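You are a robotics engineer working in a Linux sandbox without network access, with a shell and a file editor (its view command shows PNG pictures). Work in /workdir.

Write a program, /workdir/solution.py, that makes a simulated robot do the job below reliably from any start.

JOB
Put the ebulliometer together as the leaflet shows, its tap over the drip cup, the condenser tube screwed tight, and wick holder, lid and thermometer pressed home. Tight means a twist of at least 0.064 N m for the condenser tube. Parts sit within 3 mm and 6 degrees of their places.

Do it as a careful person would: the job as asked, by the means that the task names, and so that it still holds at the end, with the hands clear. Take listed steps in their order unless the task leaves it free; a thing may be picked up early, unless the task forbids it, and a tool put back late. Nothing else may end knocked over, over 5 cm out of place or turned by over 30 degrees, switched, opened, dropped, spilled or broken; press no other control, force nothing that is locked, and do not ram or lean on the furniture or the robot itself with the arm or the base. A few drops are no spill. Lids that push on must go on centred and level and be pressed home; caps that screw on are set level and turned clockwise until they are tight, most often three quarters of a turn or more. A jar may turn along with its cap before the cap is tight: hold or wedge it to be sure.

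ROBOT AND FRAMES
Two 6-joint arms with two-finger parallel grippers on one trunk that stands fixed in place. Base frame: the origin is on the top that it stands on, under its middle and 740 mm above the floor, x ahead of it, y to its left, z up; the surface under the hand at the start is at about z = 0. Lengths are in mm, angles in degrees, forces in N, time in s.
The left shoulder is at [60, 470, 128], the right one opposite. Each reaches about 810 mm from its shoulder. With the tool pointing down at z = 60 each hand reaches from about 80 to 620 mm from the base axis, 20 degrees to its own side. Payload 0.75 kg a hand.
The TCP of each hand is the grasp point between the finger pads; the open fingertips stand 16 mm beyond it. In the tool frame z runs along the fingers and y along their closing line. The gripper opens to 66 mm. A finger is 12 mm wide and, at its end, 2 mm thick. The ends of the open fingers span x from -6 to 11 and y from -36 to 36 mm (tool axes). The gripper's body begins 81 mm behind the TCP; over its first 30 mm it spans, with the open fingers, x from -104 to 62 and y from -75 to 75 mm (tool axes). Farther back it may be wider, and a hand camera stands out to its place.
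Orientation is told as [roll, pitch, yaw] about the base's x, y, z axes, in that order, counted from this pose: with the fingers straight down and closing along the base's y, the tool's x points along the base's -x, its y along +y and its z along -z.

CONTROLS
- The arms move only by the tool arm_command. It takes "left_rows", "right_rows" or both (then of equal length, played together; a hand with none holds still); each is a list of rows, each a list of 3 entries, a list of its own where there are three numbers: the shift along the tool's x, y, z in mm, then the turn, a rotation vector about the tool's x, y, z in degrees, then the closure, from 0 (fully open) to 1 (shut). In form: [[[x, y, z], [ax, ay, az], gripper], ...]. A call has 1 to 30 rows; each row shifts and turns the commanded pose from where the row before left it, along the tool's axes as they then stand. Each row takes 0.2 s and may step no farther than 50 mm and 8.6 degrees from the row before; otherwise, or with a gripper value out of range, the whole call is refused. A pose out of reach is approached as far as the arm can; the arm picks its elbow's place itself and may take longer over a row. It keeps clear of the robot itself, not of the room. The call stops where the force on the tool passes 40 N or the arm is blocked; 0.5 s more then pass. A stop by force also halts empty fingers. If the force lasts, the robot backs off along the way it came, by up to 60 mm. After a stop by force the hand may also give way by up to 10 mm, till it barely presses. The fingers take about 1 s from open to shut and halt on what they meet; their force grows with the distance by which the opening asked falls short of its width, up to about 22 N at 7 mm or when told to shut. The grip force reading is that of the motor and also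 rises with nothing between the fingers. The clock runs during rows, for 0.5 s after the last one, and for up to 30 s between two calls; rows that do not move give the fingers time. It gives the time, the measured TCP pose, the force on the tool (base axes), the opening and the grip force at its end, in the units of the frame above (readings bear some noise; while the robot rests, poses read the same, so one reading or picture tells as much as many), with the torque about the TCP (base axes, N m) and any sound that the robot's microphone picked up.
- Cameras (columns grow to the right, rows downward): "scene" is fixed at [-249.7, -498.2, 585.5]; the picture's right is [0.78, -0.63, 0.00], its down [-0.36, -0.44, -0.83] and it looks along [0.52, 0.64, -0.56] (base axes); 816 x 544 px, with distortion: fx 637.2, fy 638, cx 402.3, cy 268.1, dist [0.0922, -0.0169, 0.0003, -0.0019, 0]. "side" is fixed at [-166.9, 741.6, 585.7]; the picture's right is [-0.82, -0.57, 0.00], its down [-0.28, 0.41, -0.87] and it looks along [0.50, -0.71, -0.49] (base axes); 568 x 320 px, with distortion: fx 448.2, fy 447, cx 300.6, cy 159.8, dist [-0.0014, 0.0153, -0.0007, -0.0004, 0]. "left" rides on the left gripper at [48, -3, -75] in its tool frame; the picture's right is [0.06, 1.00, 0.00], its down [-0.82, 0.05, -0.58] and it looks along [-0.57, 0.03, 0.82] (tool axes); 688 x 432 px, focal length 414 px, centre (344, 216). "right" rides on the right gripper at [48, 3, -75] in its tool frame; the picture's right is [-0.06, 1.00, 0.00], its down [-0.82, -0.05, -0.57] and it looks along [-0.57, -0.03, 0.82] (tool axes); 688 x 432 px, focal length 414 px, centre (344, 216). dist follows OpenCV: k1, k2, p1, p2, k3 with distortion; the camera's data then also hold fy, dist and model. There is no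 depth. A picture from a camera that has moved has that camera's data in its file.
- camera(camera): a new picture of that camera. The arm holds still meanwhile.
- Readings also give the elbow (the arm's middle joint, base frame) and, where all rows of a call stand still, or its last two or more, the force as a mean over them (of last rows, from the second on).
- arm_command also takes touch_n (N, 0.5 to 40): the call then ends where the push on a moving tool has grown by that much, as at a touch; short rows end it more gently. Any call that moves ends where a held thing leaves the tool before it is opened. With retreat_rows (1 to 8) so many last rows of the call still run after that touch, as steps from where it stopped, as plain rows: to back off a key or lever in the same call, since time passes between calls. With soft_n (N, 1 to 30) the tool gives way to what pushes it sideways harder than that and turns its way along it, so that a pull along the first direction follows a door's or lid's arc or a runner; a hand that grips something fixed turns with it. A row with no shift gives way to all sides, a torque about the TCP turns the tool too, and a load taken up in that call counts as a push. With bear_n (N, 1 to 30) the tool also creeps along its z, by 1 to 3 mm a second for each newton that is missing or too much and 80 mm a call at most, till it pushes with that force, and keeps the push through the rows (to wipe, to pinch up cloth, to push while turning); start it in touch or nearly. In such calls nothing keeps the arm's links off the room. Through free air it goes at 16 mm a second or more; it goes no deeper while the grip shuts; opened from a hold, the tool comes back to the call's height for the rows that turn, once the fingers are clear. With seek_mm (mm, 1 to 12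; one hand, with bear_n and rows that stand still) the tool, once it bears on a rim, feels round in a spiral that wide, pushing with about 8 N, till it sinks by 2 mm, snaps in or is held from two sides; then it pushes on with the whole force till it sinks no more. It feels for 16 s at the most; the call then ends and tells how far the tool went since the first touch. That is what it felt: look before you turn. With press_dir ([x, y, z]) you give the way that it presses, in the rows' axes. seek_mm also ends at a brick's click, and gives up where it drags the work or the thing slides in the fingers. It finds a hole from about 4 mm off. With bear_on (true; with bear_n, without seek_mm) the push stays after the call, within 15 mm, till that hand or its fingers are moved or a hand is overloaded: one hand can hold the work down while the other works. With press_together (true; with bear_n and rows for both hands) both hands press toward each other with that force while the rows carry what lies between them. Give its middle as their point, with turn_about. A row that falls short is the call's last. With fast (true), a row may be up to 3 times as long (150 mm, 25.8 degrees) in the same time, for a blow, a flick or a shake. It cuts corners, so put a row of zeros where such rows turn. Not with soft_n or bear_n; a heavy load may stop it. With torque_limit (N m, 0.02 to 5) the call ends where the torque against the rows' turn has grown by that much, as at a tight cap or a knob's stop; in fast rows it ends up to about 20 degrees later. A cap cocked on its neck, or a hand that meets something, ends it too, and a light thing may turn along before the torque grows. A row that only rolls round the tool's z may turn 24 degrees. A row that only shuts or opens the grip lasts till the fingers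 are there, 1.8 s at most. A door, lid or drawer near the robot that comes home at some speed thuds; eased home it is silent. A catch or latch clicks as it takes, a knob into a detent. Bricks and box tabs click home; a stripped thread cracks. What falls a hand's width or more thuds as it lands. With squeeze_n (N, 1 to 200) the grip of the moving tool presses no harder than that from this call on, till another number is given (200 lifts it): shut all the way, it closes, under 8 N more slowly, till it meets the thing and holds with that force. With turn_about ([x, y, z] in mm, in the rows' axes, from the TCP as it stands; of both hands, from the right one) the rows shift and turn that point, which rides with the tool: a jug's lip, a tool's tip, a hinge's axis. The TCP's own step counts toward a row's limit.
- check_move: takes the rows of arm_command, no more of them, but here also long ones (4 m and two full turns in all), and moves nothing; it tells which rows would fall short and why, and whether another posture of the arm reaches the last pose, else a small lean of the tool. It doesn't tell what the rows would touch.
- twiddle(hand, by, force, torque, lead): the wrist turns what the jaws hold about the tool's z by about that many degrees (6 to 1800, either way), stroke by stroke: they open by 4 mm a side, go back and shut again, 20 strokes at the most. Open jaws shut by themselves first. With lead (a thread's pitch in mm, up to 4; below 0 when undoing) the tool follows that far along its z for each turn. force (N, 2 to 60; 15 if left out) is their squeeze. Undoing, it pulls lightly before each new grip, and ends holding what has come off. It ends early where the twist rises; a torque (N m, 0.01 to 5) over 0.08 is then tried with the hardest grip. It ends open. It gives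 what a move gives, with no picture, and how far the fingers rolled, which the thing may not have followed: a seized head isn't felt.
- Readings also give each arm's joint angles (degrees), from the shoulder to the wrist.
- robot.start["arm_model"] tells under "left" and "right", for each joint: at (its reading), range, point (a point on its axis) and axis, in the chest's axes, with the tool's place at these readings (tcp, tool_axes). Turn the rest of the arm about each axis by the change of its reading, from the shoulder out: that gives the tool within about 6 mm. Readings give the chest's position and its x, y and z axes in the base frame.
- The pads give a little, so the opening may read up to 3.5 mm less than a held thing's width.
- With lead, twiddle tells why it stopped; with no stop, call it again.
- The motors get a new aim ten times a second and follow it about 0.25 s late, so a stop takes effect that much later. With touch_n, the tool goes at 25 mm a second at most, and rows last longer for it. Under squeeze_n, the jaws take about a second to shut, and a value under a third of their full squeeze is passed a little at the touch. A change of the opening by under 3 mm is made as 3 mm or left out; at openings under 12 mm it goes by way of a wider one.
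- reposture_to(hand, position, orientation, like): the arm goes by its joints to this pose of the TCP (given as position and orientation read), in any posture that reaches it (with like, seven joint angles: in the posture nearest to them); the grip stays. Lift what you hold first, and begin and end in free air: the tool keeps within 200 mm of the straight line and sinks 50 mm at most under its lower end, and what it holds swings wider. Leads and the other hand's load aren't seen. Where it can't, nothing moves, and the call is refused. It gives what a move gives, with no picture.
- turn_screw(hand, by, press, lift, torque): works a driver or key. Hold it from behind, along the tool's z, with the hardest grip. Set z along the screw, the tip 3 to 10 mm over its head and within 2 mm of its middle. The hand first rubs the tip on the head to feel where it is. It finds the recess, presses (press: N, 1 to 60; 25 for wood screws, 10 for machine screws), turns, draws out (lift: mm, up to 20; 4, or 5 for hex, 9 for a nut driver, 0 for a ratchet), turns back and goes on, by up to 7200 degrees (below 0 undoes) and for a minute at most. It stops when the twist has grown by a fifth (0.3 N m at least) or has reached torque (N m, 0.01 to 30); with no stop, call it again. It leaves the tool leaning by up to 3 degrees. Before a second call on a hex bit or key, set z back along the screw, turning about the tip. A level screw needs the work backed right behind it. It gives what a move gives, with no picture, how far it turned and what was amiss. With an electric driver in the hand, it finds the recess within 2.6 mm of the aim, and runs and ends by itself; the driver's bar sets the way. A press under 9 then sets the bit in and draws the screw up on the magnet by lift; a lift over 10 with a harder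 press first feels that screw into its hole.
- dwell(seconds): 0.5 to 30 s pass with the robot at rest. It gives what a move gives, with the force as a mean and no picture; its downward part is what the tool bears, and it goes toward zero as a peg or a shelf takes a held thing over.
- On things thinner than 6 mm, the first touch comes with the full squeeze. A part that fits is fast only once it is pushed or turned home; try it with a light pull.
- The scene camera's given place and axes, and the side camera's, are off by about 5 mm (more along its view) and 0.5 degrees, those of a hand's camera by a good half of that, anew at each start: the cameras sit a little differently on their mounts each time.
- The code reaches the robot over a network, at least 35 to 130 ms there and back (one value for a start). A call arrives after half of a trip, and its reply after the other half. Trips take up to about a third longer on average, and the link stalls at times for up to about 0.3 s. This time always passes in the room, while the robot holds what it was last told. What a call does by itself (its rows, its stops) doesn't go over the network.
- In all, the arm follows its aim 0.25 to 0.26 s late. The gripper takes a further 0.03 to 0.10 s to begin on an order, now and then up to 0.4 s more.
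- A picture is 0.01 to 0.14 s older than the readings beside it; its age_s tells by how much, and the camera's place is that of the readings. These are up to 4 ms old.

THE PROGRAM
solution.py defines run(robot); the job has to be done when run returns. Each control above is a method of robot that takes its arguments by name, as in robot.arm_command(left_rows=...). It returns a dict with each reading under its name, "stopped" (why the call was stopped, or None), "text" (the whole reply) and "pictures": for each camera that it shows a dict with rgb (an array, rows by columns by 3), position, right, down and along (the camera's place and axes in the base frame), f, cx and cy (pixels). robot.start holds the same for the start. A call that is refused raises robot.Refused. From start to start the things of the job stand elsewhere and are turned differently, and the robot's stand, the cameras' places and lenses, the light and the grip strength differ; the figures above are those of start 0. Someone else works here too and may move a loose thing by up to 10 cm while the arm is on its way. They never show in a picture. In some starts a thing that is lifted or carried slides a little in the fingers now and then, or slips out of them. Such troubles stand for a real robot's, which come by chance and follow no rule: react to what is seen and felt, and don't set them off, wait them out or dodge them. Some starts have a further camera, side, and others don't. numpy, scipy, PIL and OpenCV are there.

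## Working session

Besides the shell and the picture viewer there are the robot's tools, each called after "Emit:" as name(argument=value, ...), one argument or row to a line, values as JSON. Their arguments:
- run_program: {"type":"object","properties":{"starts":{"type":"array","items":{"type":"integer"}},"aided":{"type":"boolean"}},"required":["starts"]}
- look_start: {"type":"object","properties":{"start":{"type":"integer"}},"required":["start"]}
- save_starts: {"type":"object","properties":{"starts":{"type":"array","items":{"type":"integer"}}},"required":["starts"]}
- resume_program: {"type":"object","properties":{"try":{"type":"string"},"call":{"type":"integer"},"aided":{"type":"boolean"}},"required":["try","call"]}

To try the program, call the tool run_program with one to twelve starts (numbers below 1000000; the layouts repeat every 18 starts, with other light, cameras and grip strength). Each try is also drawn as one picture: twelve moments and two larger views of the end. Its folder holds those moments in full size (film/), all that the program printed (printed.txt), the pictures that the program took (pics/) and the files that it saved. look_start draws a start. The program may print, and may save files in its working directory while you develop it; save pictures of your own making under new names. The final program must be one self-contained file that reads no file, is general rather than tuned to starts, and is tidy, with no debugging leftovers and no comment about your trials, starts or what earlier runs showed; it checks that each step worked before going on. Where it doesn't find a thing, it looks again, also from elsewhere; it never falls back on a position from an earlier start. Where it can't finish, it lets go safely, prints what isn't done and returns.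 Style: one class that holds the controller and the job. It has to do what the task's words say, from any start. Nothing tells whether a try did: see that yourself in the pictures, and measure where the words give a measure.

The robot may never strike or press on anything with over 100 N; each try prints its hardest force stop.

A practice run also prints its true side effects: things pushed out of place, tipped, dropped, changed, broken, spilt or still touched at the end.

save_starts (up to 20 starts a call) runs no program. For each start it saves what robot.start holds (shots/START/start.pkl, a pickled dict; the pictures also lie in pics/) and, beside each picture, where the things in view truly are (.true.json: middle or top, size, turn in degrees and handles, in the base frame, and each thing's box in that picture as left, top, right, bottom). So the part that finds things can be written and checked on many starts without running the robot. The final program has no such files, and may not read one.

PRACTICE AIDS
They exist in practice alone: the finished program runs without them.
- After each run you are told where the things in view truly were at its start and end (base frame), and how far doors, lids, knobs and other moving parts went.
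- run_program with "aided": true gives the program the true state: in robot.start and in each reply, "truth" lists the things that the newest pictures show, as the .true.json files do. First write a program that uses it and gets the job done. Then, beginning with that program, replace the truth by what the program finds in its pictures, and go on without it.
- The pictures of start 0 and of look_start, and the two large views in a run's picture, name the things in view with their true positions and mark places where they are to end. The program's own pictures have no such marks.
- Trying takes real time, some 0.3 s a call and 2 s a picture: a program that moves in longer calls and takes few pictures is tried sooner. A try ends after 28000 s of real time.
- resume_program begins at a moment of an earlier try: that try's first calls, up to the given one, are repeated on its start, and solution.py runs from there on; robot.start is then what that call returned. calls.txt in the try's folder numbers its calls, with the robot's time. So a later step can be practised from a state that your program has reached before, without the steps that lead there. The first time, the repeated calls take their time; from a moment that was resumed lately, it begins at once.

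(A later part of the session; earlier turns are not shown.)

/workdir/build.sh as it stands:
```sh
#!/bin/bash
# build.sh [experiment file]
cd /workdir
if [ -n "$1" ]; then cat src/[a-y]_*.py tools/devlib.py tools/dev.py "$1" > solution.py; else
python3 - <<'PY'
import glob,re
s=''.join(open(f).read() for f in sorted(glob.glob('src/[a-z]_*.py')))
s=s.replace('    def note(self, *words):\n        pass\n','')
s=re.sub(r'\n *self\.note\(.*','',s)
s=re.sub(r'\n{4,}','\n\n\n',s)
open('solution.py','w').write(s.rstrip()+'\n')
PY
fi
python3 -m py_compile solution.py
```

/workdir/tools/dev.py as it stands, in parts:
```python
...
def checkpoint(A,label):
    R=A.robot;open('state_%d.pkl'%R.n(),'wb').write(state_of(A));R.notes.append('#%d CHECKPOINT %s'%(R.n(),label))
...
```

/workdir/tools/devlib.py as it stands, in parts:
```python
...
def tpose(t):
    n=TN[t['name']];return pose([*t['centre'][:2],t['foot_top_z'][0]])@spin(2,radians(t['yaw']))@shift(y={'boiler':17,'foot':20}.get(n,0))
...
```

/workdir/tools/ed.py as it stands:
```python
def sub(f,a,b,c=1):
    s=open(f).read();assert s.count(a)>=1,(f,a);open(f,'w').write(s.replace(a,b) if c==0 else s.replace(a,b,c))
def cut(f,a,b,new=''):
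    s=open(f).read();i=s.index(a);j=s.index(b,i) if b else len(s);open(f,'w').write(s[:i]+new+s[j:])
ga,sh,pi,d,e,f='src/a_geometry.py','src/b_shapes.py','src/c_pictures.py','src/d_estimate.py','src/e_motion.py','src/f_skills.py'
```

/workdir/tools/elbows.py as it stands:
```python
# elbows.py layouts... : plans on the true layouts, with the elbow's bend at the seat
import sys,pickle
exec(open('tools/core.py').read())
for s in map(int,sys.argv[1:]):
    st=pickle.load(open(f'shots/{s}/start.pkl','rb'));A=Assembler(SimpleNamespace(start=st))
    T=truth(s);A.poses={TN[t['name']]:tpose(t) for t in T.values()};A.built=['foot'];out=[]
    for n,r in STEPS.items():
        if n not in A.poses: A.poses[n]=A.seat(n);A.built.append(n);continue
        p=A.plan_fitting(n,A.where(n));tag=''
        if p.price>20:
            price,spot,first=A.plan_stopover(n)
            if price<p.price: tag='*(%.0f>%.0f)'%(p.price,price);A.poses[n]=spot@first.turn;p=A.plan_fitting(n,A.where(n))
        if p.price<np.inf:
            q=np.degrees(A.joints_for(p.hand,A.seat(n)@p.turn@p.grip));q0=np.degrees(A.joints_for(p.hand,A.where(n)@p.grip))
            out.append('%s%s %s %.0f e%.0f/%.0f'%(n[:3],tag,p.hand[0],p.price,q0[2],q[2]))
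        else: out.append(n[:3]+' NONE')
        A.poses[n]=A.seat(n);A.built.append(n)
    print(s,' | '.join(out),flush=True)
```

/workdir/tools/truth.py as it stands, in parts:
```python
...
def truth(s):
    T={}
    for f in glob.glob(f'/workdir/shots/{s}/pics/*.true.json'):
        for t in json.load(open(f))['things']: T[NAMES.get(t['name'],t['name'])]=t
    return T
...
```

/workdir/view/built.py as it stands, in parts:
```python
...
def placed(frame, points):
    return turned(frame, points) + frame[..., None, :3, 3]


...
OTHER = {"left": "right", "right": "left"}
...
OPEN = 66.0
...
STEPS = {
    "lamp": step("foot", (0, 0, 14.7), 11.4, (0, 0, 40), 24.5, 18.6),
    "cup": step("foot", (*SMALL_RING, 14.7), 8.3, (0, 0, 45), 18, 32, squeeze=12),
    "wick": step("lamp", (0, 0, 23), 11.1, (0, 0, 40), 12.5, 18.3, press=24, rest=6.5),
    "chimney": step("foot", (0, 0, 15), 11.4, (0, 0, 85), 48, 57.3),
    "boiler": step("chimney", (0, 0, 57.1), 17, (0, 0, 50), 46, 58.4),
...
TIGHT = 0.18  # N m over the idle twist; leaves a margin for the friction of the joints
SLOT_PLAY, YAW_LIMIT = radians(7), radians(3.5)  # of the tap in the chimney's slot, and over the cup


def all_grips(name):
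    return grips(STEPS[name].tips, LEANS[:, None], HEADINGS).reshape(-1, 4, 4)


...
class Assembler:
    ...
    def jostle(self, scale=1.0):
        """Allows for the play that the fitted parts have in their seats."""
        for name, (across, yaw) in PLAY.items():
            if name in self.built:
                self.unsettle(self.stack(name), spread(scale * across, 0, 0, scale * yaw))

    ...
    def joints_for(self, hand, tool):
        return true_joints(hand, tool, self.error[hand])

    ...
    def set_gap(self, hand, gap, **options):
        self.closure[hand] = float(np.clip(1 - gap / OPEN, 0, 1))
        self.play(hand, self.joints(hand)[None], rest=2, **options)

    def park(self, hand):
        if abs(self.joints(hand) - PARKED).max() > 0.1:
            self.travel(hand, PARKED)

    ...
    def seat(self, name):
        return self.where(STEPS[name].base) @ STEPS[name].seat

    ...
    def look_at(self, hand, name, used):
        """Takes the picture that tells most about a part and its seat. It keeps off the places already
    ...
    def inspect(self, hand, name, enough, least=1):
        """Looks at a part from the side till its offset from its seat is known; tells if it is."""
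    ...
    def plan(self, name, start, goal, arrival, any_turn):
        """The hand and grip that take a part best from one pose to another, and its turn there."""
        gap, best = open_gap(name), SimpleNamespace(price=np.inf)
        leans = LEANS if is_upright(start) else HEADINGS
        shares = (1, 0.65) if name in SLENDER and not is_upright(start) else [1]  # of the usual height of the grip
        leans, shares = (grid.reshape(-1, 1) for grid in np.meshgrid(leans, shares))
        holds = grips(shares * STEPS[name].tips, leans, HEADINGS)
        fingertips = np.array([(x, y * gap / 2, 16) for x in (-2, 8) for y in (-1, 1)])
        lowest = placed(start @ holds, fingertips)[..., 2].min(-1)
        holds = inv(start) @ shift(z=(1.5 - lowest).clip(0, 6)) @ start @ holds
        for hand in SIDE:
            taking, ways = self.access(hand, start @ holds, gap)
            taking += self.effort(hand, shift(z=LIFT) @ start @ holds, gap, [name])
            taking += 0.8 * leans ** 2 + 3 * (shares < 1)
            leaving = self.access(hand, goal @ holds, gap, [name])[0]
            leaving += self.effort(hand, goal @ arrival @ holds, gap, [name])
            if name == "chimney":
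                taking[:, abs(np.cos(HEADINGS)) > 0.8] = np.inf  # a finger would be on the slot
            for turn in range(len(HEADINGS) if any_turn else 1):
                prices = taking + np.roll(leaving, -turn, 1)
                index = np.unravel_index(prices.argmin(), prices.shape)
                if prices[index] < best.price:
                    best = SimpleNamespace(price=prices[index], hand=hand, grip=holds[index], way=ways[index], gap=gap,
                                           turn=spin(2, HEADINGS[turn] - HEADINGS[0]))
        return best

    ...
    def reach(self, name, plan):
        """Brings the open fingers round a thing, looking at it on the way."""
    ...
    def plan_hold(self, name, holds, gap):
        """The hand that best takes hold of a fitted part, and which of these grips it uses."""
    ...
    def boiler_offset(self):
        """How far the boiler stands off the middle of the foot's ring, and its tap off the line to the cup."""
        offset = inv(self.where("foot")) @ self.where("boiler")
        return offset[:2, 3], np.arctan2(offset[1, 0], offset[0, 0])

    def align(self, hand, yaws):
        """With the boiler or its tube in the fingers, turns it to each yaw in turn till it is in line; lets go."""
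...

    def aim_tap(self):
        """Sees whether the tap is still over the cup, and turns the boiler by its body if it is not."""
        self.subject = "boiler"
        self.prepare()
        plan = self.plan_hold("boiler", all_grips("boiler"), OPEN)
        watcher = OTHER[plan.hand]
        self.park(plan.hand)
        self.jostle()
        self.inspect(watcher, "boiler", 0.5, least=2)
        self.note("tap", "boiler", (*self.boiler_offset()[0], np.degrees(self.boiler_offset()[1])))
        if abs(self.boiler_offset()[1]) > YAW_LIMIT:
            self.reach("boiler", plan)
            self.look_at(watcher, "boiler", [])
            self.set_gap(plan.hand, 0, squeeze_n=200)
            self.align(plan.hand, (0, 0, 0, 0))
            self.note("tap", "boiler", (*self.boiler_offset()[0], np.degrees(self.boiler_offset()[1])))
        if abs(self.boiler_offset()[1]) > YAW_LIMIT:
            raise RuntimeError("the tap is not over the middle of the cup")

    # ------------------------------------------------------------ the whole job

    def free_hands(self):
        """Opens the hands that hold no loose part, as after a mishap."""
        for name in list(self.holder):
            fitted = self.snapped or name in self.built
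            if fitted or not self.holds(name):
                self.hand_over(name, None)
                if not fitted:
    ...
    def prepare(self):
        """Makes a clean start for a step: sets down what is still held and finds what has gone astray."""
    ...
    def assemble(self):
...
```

```bash
cd /workdir && diff -rq src view/src_ctx8; python3 - <<'E'
exec(open('tools/ed.py').read())
cut(f,'    def aim_tap(self):','    # ------------------------------------------------------------ the whole job','''    def aim_tap(self):
        """Sees whether the boiler still stands centred with its tap over the cup, and moves it by its body if not."""
        self.subject = "boiler"
        self.prepare()
        plan = self.plan_hold("boiler", all_grips("boiler"), OPEN)
        watcher = OTHER[plan.hand]
        for limit in OFF_CENTRE:
            self.park(plan.hand)
            self.jostle()
            self.inspect(watcher, "boiler", 0.5, least=2)
            aside, turn = self.boiler_offset()
            self.note("tap", "boiler", (*aside, np.degrees(turn)))
            if norm(aside) < limit and abs(turn) < YAW_LIMIT:
                return
            self.reach("boiler", plan)
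            self.look_at(watcher, "boiler", [])
            self.set_gap(plan.hand, 0, squeeze_n=200)
            self.align(plan.hand, (0, 0, 0, 0))
        raise RuntimeError("the boiler does not stand centred with its tap over the cup")

''')
sub(d,'''SLOT_PLAY, YAW_LIMIT = radians(7), radians(3.5)  # of the tap in the chimney's slot, and over the cup
''','''SLOT_PLAY, YAW_LIMIT = radians(8), radians(3.5)  # of the tap in the chimney's slot, and over the cup
OFF_CENTRE = (1.6, 2.0, 2.5)  # how far the boiler may stand aside, at first and after each correction
''')
sub(f,'''            if name == "chimney":
                taking[:, abs''','''            elbow = np.degrees(self.joints_for(hand, goal @ holds)[..., 2])
            leaving += np.nan_to_num(55 - elbow).clip(0) / 2  # a stretched arm sets things down jerkily
            if name == "chimney":
                taking[:, abs''')
E
cat > exp/centre.py <<'E'
OFF_CENTRE=(0,)+OFF_CENTRE
def experiment(A,R):
    s=A.survey
    def survey(): s();R.notes.clear();A.drawing=2;checkpoint(A,'survey')
    n=A.note
    def true_offset():
        T=R.truth;F=tpose(T['foot']);B=tpose(T['boiler'])
        return np.mean([placed(inv(F),(tpose(T[k])[:3,3]-(B[:3,:3]@STEPS[k].seat[:3,3] if k!='boiler' else 0))[None])[0,:2] for k in('boiler','tube','thermometer')],0)
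    def note(what,name,x=None):
        if what=='tap': print('est %.1f yaw %.1f | true %.1f yaw %.0f chimney %.0f'%(norm(x[:2]),x[2],norm(true_offset()),*[(R.truth[k]['yaw']-R.truth['foot']['yaw']+180)%360-180 for k in('boiler','chimney')]))
        n(what,name,x)
    A.survey,A.note=survey,note;A.assemble()
E
OMP_NUM_THREADS=1 python3 tools/elbows.py 3 15 7; ./build.sh exp/centre.py && echo built
```

```text
3 lam l 4 e105/57 | cup r 9 e47/136 | wic r 2 e110/129 | chi l 16 e103/66 | boi r 11 e57/119 | tub r 3 e119/115 | jac r 3 e111/125 | lid r 3 e101/108 | the r 3 e136/125
15 lam r 1 e80/97 | cup r 5 e64/126 | wic r 2 e105/99 | chi l 18 e104/65 | boi r 8 e57/74 | tub r 1 e117/97 | jac r 3 e143/97 | lid r 2 e141/93 | the r 2 e116/89
7 lam l 2 e129/71 | cup l 4 e112/59 | wic r 2 e112/105 | chi r 5 e92/97 | boi r 6 e77/114 | tub r 2 e118/106 | jac r 2 e130/104 | lid r 2 e113/88 | the r 2 e122/96
built
```

Emit:
run_program(
  starts=[219,237,255,218,220,221,222,223,225,228,230,231],
  aided=true,
)

```text
start 219: the program ran to its end; ended at 934 s after 607 calls; force stops 0; side effects: none; picture: runs/035_start219/film.png
truly, at the start (base frame, mm): ebulliometer foot middle [86.0, -221.0, 13.0], turned 31.0 degrees; spirit lamp middle [399.0, 134.0, 17.0], turned 35.0 degrees; slotted chimney middle [267.0, 260.0, 38.0], turned -65.0 degrees; copper boiler middle [284.0, 170.0, 47.0], turned 87.0 degrees; cooling jacket middle [398.0, -199.0, 31.0], turned 82.0 degrees; drip cup middle [39.0, 80.0, 19.0], turned 114.0 degrees; wick holder middle [289.0, -172.0, 38.0], turned -94.0 degrees; condenser tube middle [285.0, -237.0, 74.0], turned -94.0 degrees; jacket lid middle [199.0, -60.0, 7.0], turned 53.0 degrees; thermometer middle [281.0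, -302.0, 105.0], turned -94.0 degrees; ebulliometer leaflet middle [551.0, 31.0, 133.0], turned -92.0 degrees; thermometer holder middle [285.0, -237.0, 17.0], turned -94.0 degrees
truly, at the end (base frame, mm): ebulliometer foot middle [86.0, -221.0, 13.0], turned 31.0 degrees; spirit lamp middle [76.0, -202.0, 32.0], turned 11.0 degrees; slotted chimney middle [76.0, -202.0, 53.0], turned 30.0 degrees; copper boiler middle [85.0, -218.0, 119.0], turned 30.0 degrees; cooling jacket middle [66.0, -210.0, 204.0], turned 127.0 degrees; drip cup middle [108.0, -257.0, 34.0], turned -103.0 degrees; wick holder middle [76.0, -202.0, 53.0], turned 122.0 degrees; condenser tube middle [65.0, -210.0, 199.0], turned 90.0 degrees; jacket lid middle [66.0, -210.0, 234.0], turned 79.0 degrees; thermometer middle [93.0, -194.0, 236.0], turned -60.0 degrees; thermometer holder middle [285.0, -238.0, 17.0], turned -94.0 degrees
est 0.8 yaw -0.2 | true 0.9 yaw -1 chimney -1
est 0.9 yaw -1.5 | true 0.9 yaw -1 chimney -1
The ebulliometer is assembled.

start 237: the program ran to its end; ended at 1036 s after 681 calls; force stops 0; side effects: none; picture: runs/035_start237/film.png
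truly, at the start (base frame, mm): ebulliometer foot middle [86.0, -221.0, 13.0], turned 31.0 degrees; spirit lamp middle [399.0, 134.0, 17.0], turned 35.0 degrees; slotted chimney middle [267.0, 260.0, 38.0], turned -65.0 degrees; copper boiler middle [284.0, 170.0, 47.0], turned 87.0 degrees; cooling jacket middle [398.0, -199.0, 31.0], turned 82.0 degrees; drip cup middle [39.0, 80.0, 19.0], turned 114.0 degrees; wick holder middle [289.0, -172.0, 38.0], turned -94.0 degrees; condenser tube middle [285.0, -237.0, 74.0], turned -94.0 degrees; jacket lid middle [199.0, -60.0, 7.0], turned 53.0 degrees; thermometer middle [281.0, -302.0, 105.0], turned -94.0 degrees; ebulliometer leaflet middle [551.0, 31.0, 133.0], turned -92.0 degrees; thermometer holder middle [285.0, -237.0, 17.0], turned -94.0 degrees
truly, at the end (base frame, mm): ebulliometer foot middle [86.0, -221.0, 13.0], turned 31.0 degrees; spirit lamp middle [76.0, -203.0, 32.0], turned 144.0 degrees; slotted chimney middle [75.0, -202.0, 53.0], turned 29.0 degrees; copper boiler middle [85.0, -219.0, 119.0], turned 30.0 degrees; cooling jacket middle [64.0, -210.0, 204.0], turned 132.0 degrees; drip cup middle [107.0, -256.0, 34.0], turned -92.0 degrees; wick holder middle [76.0, -203.0, 53.0], turned 120.0 degrees; condenser tube middle [65.0, -210.0, 199.0], turned 93.0 degrees; jacket lid middle [64.0, -210.0, 234.0], turned 75.0 degrees; thermometer middle [93.0, -194.0, 236.0], turned -60.0 degrees; thermometer holder middle [285.0, -239.0, 17.0], turned -94.0 degrees
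Trying again: the lamp does not show where it was.
Trying again: the left arm was stopped: stopped in row 5 (left hand): the held thing left the tool; the commanded pose is now the measured one.
est 0.9 yaw 0.2 | true 0.8 yaw -1 chimney -2
est 0.9 yaw 0.4 | true 0.7 yaw -1 chimney -2
The ebulliometer is assembled.

start 255: the program ran to its end; ended at 950 s after 616 calls; force stops 0; side effects: none; picture: runs/035_start255/film.png
truly, at the start (base frame, mm): ebulliometer foot middle [86.0, -221.0, 13.0], turned 31.0 degrees; spirit lamp middle [399.0, 134.0, 17.0], turned 35.0 degrees; slotted chimney middle [267.0, 260.0, 38.0], turned -65.0 degrees; copper boiler middle [284.0, 170.0, 47.0], turned 87.0 degrees; cooling jacket middle [398.0, -199.0, 31.0], turned 82.0 degrees; drip cup middle [39.0, 80.0, 19.0], turned 114.0 degrees; wick holder middle [289.0, -172.0, 38.0], turned -94.0 degrees; condenser tube middle [285.0, -237.0, 74.0], turned -94.0 degrees; jacket lid middle [199.0, -60.0, 7.0], turned 53.0 degrees; thermometer middle [281.0, -302.0, 105.0], turned -94.0 degrees; ebulliometer leaflet middle [551.0, 31.0, 133.0], turned -92.0 degrees; thermometer holder middle [285.0, -237.0, 17.0], turned -94.0 degrees
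truly, at the end (base frame, mm): ebulliometer foot middle [86.0, -221.0, 13.0], turned 31.0 degrees; spirit lamp middle [75.0, -202.0, 32.0], turned 17.0 degrees; slotted chimney middle [76.0, -203.0, 53.0], turned 29.0 degrees; copper boiler middle [85.0, -219.0, 119.0], turned 30.0 degrees; cooling jacket middle [66.0, -211.0, 204.0], turned 133.0 degrees; drip cup middle [107.0, -256.0, 34.0], turned -89.0 degrees; condenser tube middle [66.0, -211.0, 199.0], turned 92.0 degrees; jacket lid middle [66.0, -211.0, 234.0], turned 76.0 degrees; thermometer middle [93.0, -194.0, 236.0], turned -59.0 degrees; thermometer holder middle [285.0, -238.0, 17.0], turned -94.0 degrees
est 1.0 yaw 0.4 | true 0.9 yaw -1 chimney -2
est 1.5 yaw 0.0 | true 1.1 yaw -1 chimney -2
The ebulliometer is assembled.

start 218: the program ran to its end; ended at 964 s after 609 calls; force stops 0; side effects: none; picture: runs/035_start218/film.png
truly, at the start (base frame, mm): ebulliometer foot middle [268.0, 20.0, 13.0], turned 107.0 degrees; spirit lamp middle [69.0, 301.0, 17.0], turned 177.0 degrees; slotted chimney middle [422.0, 172.0, 38.0], turned -158.0 degrees; copper boiler middle [287.0, 284.0, 47.0], turned 26.0 degrees; cooling jacket middle [360.0, -239.0, 31.0], turned 179.0 degrees; drip cup middle [54.0, 71.0, 19.0], turned -73.0 degrees; wick holder middle [269.0, -177.0, 38.0], turned -80.0 degrees; condenser tube middle [280.0, -241.0, 74.0], turned -80.0 degrees; jacket lid middle [59.0, -190.0, 7.0], turned -15.0 degrees; thermometer middle [292.0, -305.0, 105.0], turned -80.0 degrees; thermometer holder middle [280.0, -241.0, 17.0], turned -80.0 degrees; ebulliometer leaflet middle [584.0, -80.0, 133.0], turned -91.0 degrees
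truly, at the end (base frame, mm): ebulliometer foot middle [269.0, 19.0, 13.0], turned 106.0 degrees; spirit lamp middle [250.0, 12.0, 32.0], turned 6.0 degrees; slotted chimney middle [250.0, 13.0, 53.0], turned 107.0 degrees; copper boiler middle [266.0, 18.0, 119.0], turned 107.0 degrees; cooling jacket middle [254.0, 2.0, 204.0], turned -66.0 degrees; drip cup middle [309.0, 30.0, 34.0], turned -40.0 degrees; wick holder middle [250.0, 12.0, 53.0], turned -27.0 degrees; condenser tube middle [253.0, 1.0, 199.0], turned 64.0 degrees; jacket lid middle [254.0, 2.0, 234.0], turned -106.0 degrees; thermometer middle [245.0, 31.0, 236.0], turned 47.0 degrees; thermometer holder middle [280.0, -243.0, 17.0], turned -80.0 degrees
Trying again: the lid does not show where it was.
est 0.8 yaw 1.0 | true 0.7 yaw 2 chimney 1
est 0.2 yaw 0.6 | true 0.4 yaw 1 chimney 1
The ebulliometer is assembled.

start 220: the program ran to its end; ended at 942 s after 632 calls; force stops 0; side effects: none; picture: runs/035_start220/film.png
truly, at the start (base frame, mm): ebulliometer foot middle [298.0, 221.0, 13.0], turned -21.0 degrees; spirit lamp middle [286.0, 70.0, 17.0], turned -8.0 degrees; slotted chimney middle [107.0, 147.0, 38.0], turned 40.0 degrees; copper boiler middle [305.0, 504.0, 47.0], turned 62.0 degrees; cooling jacket middle [48.0, 229.0, 31.0], turned -158.0 degrees; drip cup middle [323.0, 589.0, 19.0], turned -8.0 degrees; wick holder middle [305.0, -87.0, 38.0], turned -80.0 degrees; condenser tube middle [317.0, -151.0, 74.0], turned -80.0 degrees; jacket lid middle [494.0, -184.0, 7.0], turned -27.0 degrees; thermometer middle [328.0, -215.0, 105.0], turned -80.0 degrees; thermometer holder middle [317.0, -151.0, 17.0], turned -80.0 degrees; ebulliometer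 leaflet middle [532.0, 300.0, 133.0], turned -88.0 degrees
truly, at the end (base frame, mm): ebulliometer foot middle [298.0, 221.0, 13.0], turned -21.0 degrees; spirit lamp middle [307.0, 239.0, 32.0], turned -28.0 degrees; slotted chimney middle [307.0, 239.0, 53.0], turned -23.0 degrees; copper boiler middle [299.0, 223.0, 119.0], turned -22.0 degrees; cooling jacket middle [293.0, 243.0, 204.0], turned -39.0 degrees; drip cup middle [284.0, 182.0, 34.0], turned 111.0 degrees; wick holder middle [307.0, 239.0, 53.0], turned -157.0 degrees; condenser tube middle [293.0, 244.0, 199.0], turned -127.0 degrees; jacket lid middle [293.0, 243.0, 234.0], turned -49.0 degrees; thermometer middle [323.0, 232.0, 236.0], turned -113.0 degrees; ebulliometer leaflet middle [532.0, 300.0, 133.0], turned -88.0 degrees
est 0.4 yaw 0.2 | true 1.3 yaw -1 chimney -2
est 0.1 yaw 0.5 | true 0.7 yaw -1 chimney -2
The ebulliometer is assembled.

start 221: the program ran to its end; ended at 910 s after 595 calls; force stops 0; side effects: none; picture: runs/035_start221/film.png
truly, at the start (base frame, mm): ebulliometer foot middle [201.0, 195.0, 13.0], turned -144.0 degrees; spirit lamp middle [162.0, -1.0, 17.0], turned -122.0 degrees; slotted chimney middle [382.0, 187.0, 38.0], turned -94.0 degrees; copper boiler middle [366.0, 303.0, 47.0], turned -90.0 degrees; cooling jacket middle [386.0, 43.0, 31.0], turned 161.0 degrees; drip cup middle [279.0, 340.0, 19.0], turned 14.0 degrees; wick holder middle [355.0, -49.0, 38.0], turned -108.0 degrees; condenser tube middle [335.0, -110.0, 74.0], turned -108.0 degrees; jacket lid middle [159.0, -236.0, 7.0], turned 103.0 degrees; thermometer middle [315.0, -172.0, 105.0], turned -108.0 degrees; thermometer holder middle [335.0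, -110.0, 17.0], turned -108.0 degrees; ebulliometer leaflet middle [598.0, 204.0, 133.0], turned -92.0 degrees
truly, at the end (base frame, mm): ebulliometer foot middle [201.0, 195.0, 13.0], turned -144.0 degrees; spirit lamp middle [212.0, 179.0, 32.0], turned 28.0 degrees; slotted chimney middle [212.0, 177.0, 53.0], turned -143.0 degrees; copper boiler middle [202.0, 190.0, 119.0], turned -143.0 degrees; cooling jacket middle [223.0, 184.0, 204.0], turned -134.0 degrees; drip cup middle [176.0, 228.0, 34.0], turned 8.0 degrees; wick holder middle [212.0, 179.0, 53.0], turned -157.0 degrees; condenser tube middle [223.0, 185.0, 199.0], turned -127.0 degrees; jacket lid middle [223.0, 184.0, 234.0], turned 84.0 degrees; thermometer middle [197.0, 165.0, 236.0], turned -158.0 degrees
est 1.6 yaw -0.3 | true 2.6 yaw 0 chimney 1
est 1.6 yaw 0.9 | true 2.2 yaw 1 chimney 1
The ebulliometer is assembled.

start 222: the program ran to its end; ended at 954 s after 611 calls; force stops 0; side effects: none; picture: runs/035_start222/film.png
truly, at the start (base frame, mm): ebulliometer foot middle [295.0, 37.0, 13.0], turned -137.0 degrees; spirit lamp middle [423.0, 199.0, 17.0], turned 101.0 degrees; slotted chimney middle [246.0, 241.0, 38.0], turned -15.0 degrees; copper boiler middle [255.0, 372.0, 47.0], turned 102.0 degrees; cooling jacket middle [81.0, -23.0, 31.0], turned -88.0 degrees; drip cup middle [136.0, 275.0, 19.0], turned -112.0 degrees; wick holder middle [280.0, -117.0, 38.0], turned -104.0 degrees; condenser tube middle [264.0, -180.0, 74.0], turned -104.0 degrees; jacket lid middle [461.0, -220.0, 7.0], turned 84.0 degrees; thermometer middle [248.0, -243.0, 105.0], turned -104.0 degrees; thermometer holder middle [264.0, -180.0, 17.0], turned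 -104.0 degrees; ebulliometer leaflet middle [619.0, 125.0, 133.0], turned -82.0 degrees
truly, at the end (base frame, mm): ebulliometer foot middle [295.0, 37.0, 13.0], turned -137.0 degrees; spirit lamp middle [311.0, 22.0, 32.0], turned -6.0 degrees; slotted chimney middle [309.0, 22.0, 53.0], turned -139.0 degrees; copper boiler middle [297.0, 35.0, 119.0], turned -137.0 degrees; cooling jacket middle [318.0, 32.0, 204.0], turned 5.0 degrees; drip cup middle [267.0, 68.0, 34.0], turned -160.0 degrees; wick holder middle [311.0, 22.0, 53.0], turned 46.0 degrees; condenser tube middle [319.0, 32.0, 199.0], turned -47.0 degrees; jacket lid middle [318.0, 32.0, 234.0], turned 78.0 degrees; thermometer middle [295.0, 10.0, 236.0], turned 165.0 degrees
Trying again: the lamp does not show where it was.
est 1.3 yaw -0.7 | true 1.0 yaw -1 chimney -2
est 0.7 yaw 0.3 | true 0.6 yaw 0 chimney -2
The ebulliometer is assembled.

start 223: the program ran to its end; ended at 901 s after 600 calls; force stops 0; side effects: none; picture: runs/035_start223/film.png
truly, at the start (base frame, mm): ebulliometer foot middle [291.0, -119.0, 13.0], turned 55.0 degrees; spirit lamp middle [258.0, 271.0, 17.0], turned 46.0 degrees; slotted chimney middle [111.0, 23.0, 38.0], turned 50.0 degrees; copper boiler middle [274.0, 51.0, 47.0], turned 5.0 degrees; cooling jacket middle [97.0, -179.0, 31.0], turned 28.0 degrees; drip cup middle [354.0, 120.0, 19.0], turned -27.0 degrees; wick holder middle [390.0, -298.0, 38.0], turned -86.0 degrees; condenser tube middle [394.0, -363.0, 74.0], turned -86.0 degrees; jacket lid middle [73.0, -106.0, 7.0], turned 126.0 degrees; thermometer middle [399.0, -428.0, 105.0], turned -86.0 degrees; thermometer holder middle [394.0, -363.0, 17.0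], turned -86.0 degrees; ebulliometer leaflet middle [583.0, -83.0, 133.0], turned -80.0 degrees
truly, at the end (base frame, mm): ebulliometer foot middle [291.0, -119.0, 13.0], turned 55.0 degrees; spirit lamp middle [275.0, -109.0, 32.0], turned -70.0 degrees; slotted chimney middle [275.0, -106.0, 53.0], turned 54.0 degrees; copper boiler middle [289.0, -117.0, 119.0], turned 55.0 degrees; cooling jacket middle [268.0, -117.0, 204.0], turned -104.0 degrees; drip cup middle [326.0, -142.0, 34.0], turned 9.0 degrees; wick holder middle [275.0, -109.0, 53.0], turned 100.0 degrees; condenser tube middle [267.0, -117.0, 199.0], turned 85.0 degrees; jacket lid middle [268.0, -117.0, 234.0], turned -6.0 degrees; thermometer middle [286.0, -91.0, 236.0], turned 69.0 degrees; thermometer holder middle [394.0, -364.0, 17.0], turned -86.0 degrees
est 1.1 yaw 0.8 | true 1.2 yaw 1 chimney -1
est 1.1 yaw -0.9 | true 0.8 yaw 0 chimney -1
The ebulliometer is assembled.

start 225: the program ran to its end; ended at 895 s after 616 calls; force stops 0; side effects: none; picture: runs/035_start225/film.png
truly, at the start (base frame, mm): ebulliometer foot middle [203.0, -34.0, 13.0], turned 110.0 degrees; spirit lamp middle [54.0, -184.0, 17.0], turned -1.0 degrees; slotted chimney middle [256.0, 244.0, 38.0], turned -171.0 degrees; copper boiler middle [377.0, 271.0, 47.0], turned 18.0 degrees; cooling jacket middle [214.0, -244.0, 31.0], turned 128.0 degrees; drip cup middle [165.0, 331.0, 19.0], turned 82.0 degrees; wick holder middle [416.0, -60.0, 38.0], turned -108.0 degrees; condenser tube middle [396.0, -122.0, 74.0], turned -108.0 degrees; jacket lid middle [118.0, 105.0, 7.0], turned 73.0 degrees; thermometer middle [376.0, -184.0, 105.0], turned -108.0 degrees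; thermometer holder middle [396.0, -122.0, 17.0], turned -108.0 degrees; ebulliometer leaflet middle [572.0, -83.0, 133.0], turned -87.0 degrees
truly, at the end (base frame, mm): ebulliometer foot middle [203.0, -34.0, 13.0], turned 110.0 degrees; spirit lamp middle [185.0, -42.0, 32.0], turned -58.0 degrees; slotted chimney middle [185.0, -40.0, 53.0], turned 108.0 degrees; copper boiler middle [201.0, -34.0, 119.0], turned 110.0 degrees; cooling jacket middle [190.0, -52.0, 204.0], turned -102.0 degrees; drip cup middle [242.0, -20.0, 34.0], turned 166.0 degrees; wick holder middle [185.0, -42.0, 53.0], turned 170.0 degrees; condenser tube middle [189.0, -52.0, 199.0], turned 35.0 degrees; jacket lid middle [190.0, -52.0, 234.0], turned 166.0 degrees; thermometer middle [179.0, -22.0, 236.0], turned -101.0 degrees
est 1.5 yaw 0.6 | true 2.1 yaw 0 chimney -2
est 1.3 yaw -0.1 | true 1.3 yaw 0 chimney -2
The ebulliometer is assembled.

start 228: the program ran to its end; ended at 927 s after 614 calls; force stops 0; side effects: none; picture: runs/035_start228/film.png
truly, at the start (base frame, mm): ebulliometer foot middle [200.0, -97.0, 13.0], turned 67.0 degrees; spirit lamp middle [416.0, -88.0, 17.0], turned 21.0 degrees; slotted chimney middle [468.0, 84.0, 38.0], turned -94.0 degrees; copper boiler middle [381.0, 231.0, 47.0], turned -132.0 degrees; cooling jacket middle [332.0, 59.0, 31.0], turned -29.0 degrees; drip cup middle [268.0, 110.0, 19.0], turned 2.0 degrees; wick holder middle [280.0, -265.0, 38.0], turned -70.0 degrees; condenser tube middle [302.0, -327.0, 74.0], turned -70.0 degrees; jacket lid middle [462.0, -179.0, 7.0], turned 124.0 degrees; thermometer middle [324.0, -388.0, 105.0], turned -70.0 degrees; thermometer holder middle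 [302.0, -327.0, 17.0], turned -70.0 degrees; ebulliometer leaflet middle [634.0, -69.0, 133.0], turned -85.0 degrees
truly, at the end (base frame, mm): ebulliometer foot middle [200.0, -97.0, 13.0], turned 67.0 degrees; spirit lamp middle [184.0, -89.0, 32.0], turned 134.0 degrees; slotted chimney middle [182.0, -91.0, 53.0], turned 68.0 degrees; copper boiler middle [198.0, -97.0, 119.0], turned 68.0 degrees; cooling jacket middle [178.0, -102.0, 204.0], turned -134.0 degrees; drip cup middle [239.0, -113.0, 34.0], turned -68.0 degrees; condenser tube middle [178.0, -103.0, 199.0], turned 100.0 degrees; jacket lid middle [178.0, -102.0, 234.0], turned -119.0 degrees; thermometer middle [191.0, -73.0, 236.0], turned 99.0 degrees; thermometer holder middle [302.0, -328.0, 17.0], turned -70.0 degrees
est 2.0 yaw -0.3 | true 3.1 yaw -1 chimney 0
est 1.1 yaw 0.8 | true 2.1 yaw 1 chimney 1
The ebulliometer is assembled.

start 230: the program ran to its end; ended at 980 s after 663 calls; force stops 0; side effects: none; picture: runs/035_start230/film.png
truly, at the start (base frame, mm): ebulliometer foot middle [267.0, -84.0, 13.0], turned -179.0 degrees; spirit lamp middle [184.0, 40.0, 17.0], turned -154.0 degrees; slotted chimney middle [107.0, 211.0, 38.0], turned -150.0 degrees; copper boiler middle [332.0, 178.0, 47.0], turned -139.0 degrees; cooling jacket middle [116.0, -231.0, 31.0], turned 41.0 degrees; drip cup middle [441.0, 178.0, 19.0], turned 105.0 degrees; wick holder middle [418.0, -213.0, 38.0], turned -116.0 degrees; condenser tube middle [390.0, -272.0, 74.0], turned -116.0 degrees; jacket lid middle [273.0, -267.0, 7.0], turned 78.0 degrees; thermometer middle [361.0, -330.0, 105.0], turned -116.0 degrees; thermometer holder middle [390.0, -272.0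, 17.0], turned -116.0 degrees
truly, at the end (base frame, mm): ebulliometer foot middle [267.0, -84.0, 13.0], turned -179.0 degrees; spirit lamp middle [268.0, -103.0, 32.0], turned -108.0 degrees; slotted chimney middle [267.0, -104.0, 53.0], turned -180.0 degrees; copper boiler middle [267.0, -88.0, 119.0], turned -179.0 degrees; cooling jacket middle [281.0, -104.0, 204.0], turned 145.0 degrees; drip cup middle [267.0, -43.0, 34.0], turned 97.0 degrees; condenser tube middle [281.0, -104.0, 199.0], turned 31.0 degrees; jacket lid middle [281.0, -104.0, 234.0], turned 147.0 degrees; thermometer middle [249.0, -104.0, 236.0], turned 30.0 degrees; thermometer holder middle [390.0, -272.0, 17.0], turned -116.0 degrees
est 2.2 yaw 0.2 | true 2.5 yaw 1 chimney 0
est 1.6 yaw -1.2 | true 2.4 yaw -1 chimney 0
est 2.2 yaw -0.9 | true 2.7 yaw -1 chimney 0
est 0.8 yaw 0.3 | true 0.5 yaw 0 chimney -1
The ebulliometer is assembled.

start 231: the program ran to its end; ended at 1030 s after 646 calls; force stops 0; side effects: none; picture: runs/035_start231/film.png
truly, at the start (base frame, mm): ebulliometer foot middle [358.0, -147.0, 13.0], turned 0.0 degrees; spirit lamp middle [157.0, 59.0, 17.0], turned -128.0 degrees; slotted chimney middle [228.0, 247.0, 38.0], turned -159.0 degrees; copper boiler middle [436.0, 9.0, 47.0], turned -153.0 degrees; cooling jacket middle [233.0, -517.0, 31.0], turned 46.0 degrees; drip cup middle [375.0, 132.0, 19.0], turned 62.0 degrees; wick holder middle [451.0, -293.0, 38.0], turned -104.0 degrees; condenser tube middle [435.0, -356.0, 74.0], turned -104.0 degrees; jacket lid middle [166.0, -289.0, 7.0], turned 10.0 degrees; thermometer middle [419.0, -419.0, 105.0], turned -104.0 degrees; thermometer holder middle [435.0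, -356.0, 17.0], turned -104.0 degrees
truly, at the end (base frame, mm): ebulliometer foot middle [358.0, -147.0, 13.0], turned 0.0 degrees; spirit lamp middle [360.0, -127.0, 32.0], turned 145.0 degrees; slotted chimney middle [359.0, -126.0, 53.0], turned -2.0 degrees; copper boiler middle [358.0, -144.0, 119.0], turned 0.0 degrees; cooling jacket middle [345.0, -127.0, 204.0], turned -170.0 degrees; drip cup middle [359.0, -189.0, 34.0], turned 15.0 degrees; wick holder middle [360.0, -127.0, 53.0], turned -73.0 degrees; condenser tube middle [345.0, -127.0, 199.0], turned -61.0 degrees; jacket lid middle [345.0, -127.0, 234.0], turned -77.0 degrees; thermometer middle [377.0, -127.0, 236.0], turned 43.0 degrees; thermometer holder middle [435.0, -356.0, 17.0], turned -104.0 degrees
Trying again: the lamp does not show where it was.
est 0.7 yaw 0.7 | true 0.9 yaw 1 chimney -2
est 0.6 yaw -0.4 | true 0.0 yaw 0 chimney -2
The ebulliometer is assembled.
```

```bash
cd /workdir && for r in 035_start230 035_start228 035_start221; do echo "== $r"; n=$(grep -n "CHECKPOINT.*thermometer" runs/$r/notes.txt | head -1 | cut -d: -f1); tail -n +$n runs/$r/notes.txt | cut -c1-175 | sed 's/ lamp [0-9.]*\/[0-9]*//;s/ wick [0-9.]*\/[0-9]*//;s/ rack [0-9.]*\/[0-9]*//;s/ leaf [0-9.]*\/[0-9]*//;s/CHECKPOINT.*/CP/' ; done
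```

```text
== 035_start230
#554 CP
#557   view l foot 0.70/170 chim 0.63/102 cup 0.74/97 jack 0.82/47 lid 0.93/22 ther 0.72/80 boil 0.68/210
#560   view l cup 0.65/88 foot 0.76/82 chim 0.80/128 tube 0.62/16 boil 0.58/165
#560 1271s tap boiler w[0.8 0.4 0.3] a[-0.3 -0.3  0.9] sd 0.43 T[ 0.6  1.  -0.1] tilt 0 yaw 1 [-0.81, -2.08, 0.18]
#565   view r tube 0.69/18 jack 0.83/47 lid 0.75/69 ther 0.84/84 boil 0.63/125
#570   view r jack 0.90/31 ther 0.85/38 boil 0.60/107
#572   view l cup 0.64/97 foot 0.85/112 tube 0.52/24 jack 0.47/26 chim 0.70/110 ther 0.58/59 boil 0.58/213
#574   view l cup 0.69/97 foot 0.84/113 chim 0.73/122 ther 0.66/59 tube 0.48/24 jack 0.49/25 boil 0.56/210
#574 1289s back boiler w[0.5 0.6 0.2] a[-0.3 -0.3  3.7] sd 0.67 T[-0.1  3.  -0.1] tilt 1 yaw 2 [-0.48, -2.82, 3.03] F[-2.  -2.4  1.3] gap 57.4
#576   view l cup 0.73/97 foot 0.83/114 ther 0.59/58 chim 0.71/112 tube 0.52/25 jack 0.50/25 boil 0.59/211
#576 1292s back boiler w[0.1 0.1 0.1] a[-0.3 -0.4  2.2] sd 0.73 T[ 0.3  2.  -0.1] tilt 1 yaw -0 [-0.14, -2.11, 1.16] F[ 0.4 -7.2  0.7] gap 57.4
#578   view l cup 0.73/97 foot 0.82/114 ther 0.74/60 tube 0.52/25 chim 0.67/123 jack 0.57/25 boil 0.61/209
#578 1295s back boiler w[-0.5 -0.8  0.2] a[-0.2 -0.5  1.2] sd 0.75 T[-1.   1.  -0.1] tilt 0 yaw -0 [0.39, -0.88, 0.1] F[ 0.4 -3.2  1.2] gap 57.4
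#582   view l cup 0.79/97 foot 0.84/119 chim 0.68/122 ther 0.70/61 tube 0.53/25 jack 0.52/24 boil 0.62/231
#587   view l foot 0.84/134 cup 0.66/59 chim 0.75/101 ther 0.60/59 jack 0.51/19 boil 0.69/220
#591   view l foot 0.75/84 cup 0.84/88 chim 0.66/110 ther 0.61/62 jack 0.57/30 tube 0.54/24 boil 0.62/224
#591 1312s tap boiler w[-0.5 -0.1  0.1] a[-0.2 -0.4  0.1] sd 0.46 T[-1.   1.  -0.1] tilt 0 yaw -1 [0.65, -1.48, -1.17]
#595   view r ther 0.84/84 jack 0.83/44 tube 0.60/20 lid 0.79/70 boil 0.64/125
#600   view r jack 0.91/31 ther 0.98/29 boil 0.64/108
#602   view l cup 0.79/95 foot 0.85/120 jack 0.51/23 ther 0.56/60 tube 0.43/23 chim 0.72/113 boil 0.57/218
#604   view l cup 0.79/94 foot 0.84/124 chim 0.69/117 ther 0.60/61 tube 0.60/31 jack 0.50/23 boil 0.60/207
#604 1332s back boiler w[-0.4 -0.2  0.1] a[-0.2 -0.4  1.5] sd 0.67 T[-1.   2.  -0.1] tilt 0 yaw -1 [0.59, -1.51, 0.17] F[-0.8 -4.7  1.2] gap 57.6
#606   view l cup 0.82/94 foot 0.82/123 ther 0.56/59 tube 0.52/24 chim 0.72/111 jack 0.52/23 boil 0.58/200
#606 1335s back boiler w[-0.3 -0.1  0.1] a[-0.2 -0.4  1.6] sd 0.73 T[-1.   2.  -0.1] tilt 0 yaw -1 [0.71, -1.57, -0.04] F[-1.1 -3.9  0.5] gap 57.6
#608   view l cup 0.77/94 foot 0.83/125 ther 0.52/43 tube 0.64/33 chim 0.71/123 jack 0.50/23 boil 0.59/195
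#608 1339s back boiler w[-0.2 -0.2  0. ] a[-0.3 -0.3  1.5] sd 0.75 T[-1.   2.  -0.1] tilt 0 yaw -1 [0.5, -1.6, 0.23] F[-1.2  0.1 -2.9] gap 57.6
#610   view l cup 0.80/94 foot 0.83/125 ther 0.49/41 tube 0.57/28 chim 0.74/116 jack 0.56/22 boil 0.58/205
#610 1343s back boiler w[-0.3  0.1  0.1] a[-0.3 -0.4  1.2] sd 0.78 T[-1.   2.  -0.1] tilt 0 yaw -1 [0.47, -2.27, 0.1] F[-0.7  4.  -2.9] gap 57.6
#612   view l cup 0.79/94 foot 0.83/124 ther 0.61/43 chim 0.71/103 tube 0.53/23 jack 0.55/22 boil 0.55/221
#616   view l cup 0.73/94 foot 0.82/125 chim 0.69/106 ther 0.73/34 tube 0.54/29 jack 0.54/21 boil 0.61/238
#621   view l foot 0.84/134 cup 0.68/60 chim 0.72/90 ther 0.61/57 tube 0.56/14 jack 0.43/17 boil 0.68/218
#625   view l foot 0.84/86 cup 0.82/88 chim 0.62/113 ther 0.60/62 tube 0.51/22 jack 0.55/29 boil 0.62/223
#625 1366s tap boiler w[-0.3  0.6  0.3] a[-0.3 -0.5  0.8] sd 0.47 T[-1.   1.  -0.1] tilt 0 yaw -1 [0.39, -2.15, -0.93]
#629   view r ther 0.83/84 tube 0.56/20 jack 0.85/46 lid 0.79/70 boil 0.66/125
#634   view r ther 1.00/30 jack 0.79/32 boil 0.61/109
#638   view l cup 0.79/97 foot 0.86/114 tube 0.63/32 ther 0.58/61 jack 0.51/23 chim 0.67/114 boil 0.57/201
#640   view l cup 0.73/94 foot 0.85/120 chim 0.68/117 ther 0.57/57 tube 0.69/34 jack 0.51/23 boil 0.60/186
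#640 1386s back boiler w[-0.4  0.2  0.2] a[-0.4 -0.4  1.1] sd 0.67 T[-1.   1.  -0.1] tilt 0 yaw -1 [0.54, -1.59, -0.02] F[-0.1  2.  -1.2] gap 57.6
#642   view l cup 0.73/94 foot 0.86/120 ther 0.61/53 chim 0.68/116 tube 0.56/28 jack 0.53/23 boil 0.60/190
#642 1389s back boiler w[-0.3  0.   0.2] a[-0.4 -0.3  1.4] sd 0.72 T[-1.   1.  -0.1] tilt 0 yaw -0 [0.47, -1.6, 0.19] F[-0.9  3.1  0.3] gap 57.6
#644   view l cup 0.72/94 foot 0.85/121 ther 0.54/45 chim 0.64/109 tube 0.61/36 jack 0.54/23 boil 0.56/196
#644 1392s back boiler w[-0.6  0.5  0.3] a[-0.3 -0.4 -2. ] sd 0.74 T[-1.   1.  -0.1] tilt 0 yaw -0 [0.9, -2.28, -3.56] F[0.2 7.4 0. ] gap 57.6
#646   view l cup 0.71/94 foot 0.84/122 chim 0.66/124 ther 0.46/39 tube 0.80/33 jack 0.52/23 boil 0.59/201
#646 1394s back boiler w[-0.1 -0.8  0.4] a[-0.3 -0.4  4. ] sd 0.81 T[-0.1  0.  -0.1] tilt 0 yaw 2 [0.13, -0.59, 2.88] F[-1.   7.1  0.6] gap 57.6
#648   view l cup 0.74/94 foot 0.84/121 chim 0.70/126 ther 0.50/39 tube 0.69/29 jack 0.56/22 boil 0.61/201
#652   view l cup 0.69/94 foot 0.83/123 chim 0.71/126 ther 0.85/23 tube 0.66/40 jack 0.51/23 boil 0.61/224
#657   view l foot 0.69/161 cup 0.81/93 chim 0.52/113 tube 0.50/19 ther 0.65/57 jack 0.75/27 boil 0.69/209
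#661   view l foot 0.78/105 cup 0.67/80 chim 0.76/105 tube 0.61/17 boil 0.66/172
#661 1415s tap boiler w[ 0.3 -1.4  0. ] a[ 0.1 -0.2  1.2] sd 0.45 T[ 0.3 -1.  -0.1] tilt 0 yaw 1 [-0.47, 0.7, 0.32]
#661 CP
== 035_start228
#569 CP
#573   view r foot 0.75/158 chim 0.69/112 cup 0.81/95 tube 0.65/21 jack 0.97/30 ther 0.67/44 boil 0.82/207
#577   view r cup 0.79/89 foot 0.87/129 tube 0.61/20 chim 0.83/79 jack 0.88/26 boil 0.78/189
#577 1365s tap boiler w[ 0.5 -0.2 -0. ] a[ 0.1 -0.3 -1.2] sd 0.41 T[ 1.5 -0.1 -0.1] tilt 0 yaw -1 [1.22, -1.55, -0.33]
#582   view l tube 0.64/17 jack 0.90/54 ther 0.82/80 lid 0.83/69 boil 0.77/117
#587   view l ther 0.90/23 jack 0.98/39 boil 0.77/99
#589   view r cup 0.83/91 ther 0.64/52 foot 0.89/112 tube 0.48/25 jack 0.83/23 chim 0.69/100 boil 0.67/211
#591   view r cup 0.82/92 foot 0.90/113 chim 0.69/95 ther 0.58/44 tube 0.50/25 jack 0.83/24 boil 0.67/221
#591 1382s back boiler w[ 0.6 -0.  -0.2] a[ 0.1 -0.2  0.5] sd 0.67 T[ 1.5 -0.1 -0.1] tilt 0 yaw -1 [1.39, -1.6, 1.22] F[-2.6  4.5  2. ] gap 58.2
#593   view r cup 0.82/91 foot 0.88/114 ther 0.51/50 chim 0.70/95 tube 0.56/23 jack 0.84/24 boil 0.67/210
#593 1386s back boiler w[0.7 0.2 0. ] a[ 0.1 -0.4 -2.8] sd 0.74 T[ 1.6  0.2 -0.1] tilt 0 yaw -2 [1.52, -1.5, -1.86] F[-2.8  5.6  1. ] gap 58.2
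#595   view r cup 0.84/91 foot 0.88/114 ther 0.54/45 chim 0.68/98 tube 0.63/27 jack 0.83/24 boil 0.65/210
#595 1388s back boiler w[ 0.1 -1.2 -0.1] a[ 0.1 -0.1 -1.9] sd 0.78 T[ 1.4 -1.4 -0.1] tilt 0 yaw -1 [-1.46, -1.74, -0.67] F[ 4.3 -5.7 -2.1] gap 58.2
#597   view r cup 0.82/91 foot 0.89/111 ther 0.62/40 chim 0.70/97 tube 0.58/23 jack 0.87/23 boil 0.65/209
#597 1391s back boiler w[ 0.  -0.6 -0.1] a[ 0.  -0.1 -1.3] sd 0.80 T[ 1.2 -0.6 -0.1] tilt 0 yaw -0 [-1.1, -1.6, 0.17] F[ 4.8 -8.8 -2.7] gap 58.2
#599   view r cup 0.84/91 foot 0.88/112 ther 0.59/41 chim 0.66/118 tube 0.58/23 jack 0.82/23 boil 0.67/212
#603   view r cup 0.84/91 foot 0.88/113 chim 0.70/121 ther 0.63/37 tube 0.64/27 jack 0.82/22 boil 0.69/226
#608   view r foot 0.73/164 cup 0.80/95 chim 0.76/127 ther 0.78/32 tube 0.61/20 jack 0.93/26 boil 0.84/204
#612   view r cup 0.80/90 foot 0.85/128 chim 0.87/81 tube 0.73/21 jack 0.88/26 boil 0.75/190
#612 1411s tap boiler w[-0.4  0.4 -0.2] a[-0.1  0.  -0.7] sd 0.45 T[ 0.2  0.4 -0.1] tilt 0 yaw -0 [-0.59, -0.94, 0.83]
#612 CP
== 035_start221
#546 CP
#550   view l foot 0.79/153 chim 0.74/130 tube 0.64/20 jack 0.94/32 cup 0.84/97 ther 0.72/33 boil 0.73/204
#554   view l foot 0.73/104 chim 0.82/79 tube 0.50/19 jack 0.85/33 ther 0.66/28 cup 0.69/87 boil 0.72/190
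#554 1317s tap boiler w[-0.2 -0.7  0. ] a[ 0.1 -0.2 -2.6] sd 0.41 T[-1.  -0.8 -0.1] tilt 0 yaw -1 [0.92, 1.33, -0.28]
#559   view r tube 0.80/40 jack 0.96/59 lid 0.81/76 ther 0.81/87 boil 0.77/115
#566   view r tube 0.76/27 jack 0.82/42 ther 0.89/44 boil 0.86/91
#571   view l jack 0.82/19 foot 0.86/136 chim 0.83/109 ther 0.61/60 cup 0.80/58 boil 0.72/213
#573   view l foot 0.88/134 cup 0.82/58 chim 0.85/121 ther 0.57/60 jack 0.85/19 boil 0.72/202
#573 1342s back boiler w[-0.2 -0.9  0. ] a[ 0.1 -0.3  0.2] sd 0.65 T[-1.  -0.8 -0.1] tilt 0 yaw -1 [1.51, 1.38, -0.3] F[ 4.4  8.4 -0.8] gap 57.7
#575   view l foot 0.86/130 cup 0.79/58 ther 0.58/60 chim 0.86/106 jack 0.79/19 boil 0.75/208
#575 1346s back boiler w[-0.8 -1.2  0.1] a[ 0.1 -0.3  1.3] sd 0.71 T[-1.  -0.8 -0.1] tilt 0 yaw -1 [2.13, 1.31, 0.21] F[-4.8 -8.1  0.3] gap 57.7
#577   view l foot 0.87/129 cup 0.80/58 ther 0.60/61 chim 0.87/105 jack 0.79/19 boil 0.76/208
#577 1349s back boiler w[-0.5 -0.8  0.4] a[ 0.2 -0.8  1.2] sd 0.75 T[-1.   0.2 -0.1] tilt 1 yaw -1 [1.57, 0.95, 0.13] F[ -4.4 -10.4   0.4] gap 57.7
#579   view l foot 0.88/129 cup 0.77/58 ther 0.58/63 chim 0.86/103 jack 0.79/19 boil 0.71/208
#579 1352s back boiler w[-0.4 -0.2  0.3] a[ 0.2 -0.8  1.5] sd 0.77 T[-1.   1.2 -0.1] tilt 1 yaw -1 [0.86, 0.4, 0.33] F[ -5.6 -10.7  -0.1] gap 57.7
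#583   view l foot 0.87/129 cup 0.79/56 chim 0.85/125 ther 0.50/54 jack 0.79/18 boil 0.74/219
#590   view l foot 0.78/147 chim 0.77/126 cup 0.87/97 ther 0.65/32 tube 0.60/20 jack 0.94/28 boil 0.71/207
#594   view l foot 0.74/104 chim 0.81/75 ther 0.63/22 jack 0.82/32 tube 0.56/19 cup 0.71/87 boil 0.76/192
#594 1375s tap boiler w[-0.  -0.8  0.1] a[ 0.1 -0.4 -1. ] sd 0.46 T[ 0.2 -0.6 -0.1] tilt 0 yaw -0 [0.98, 1.26, 0.95]
#594 CP
```

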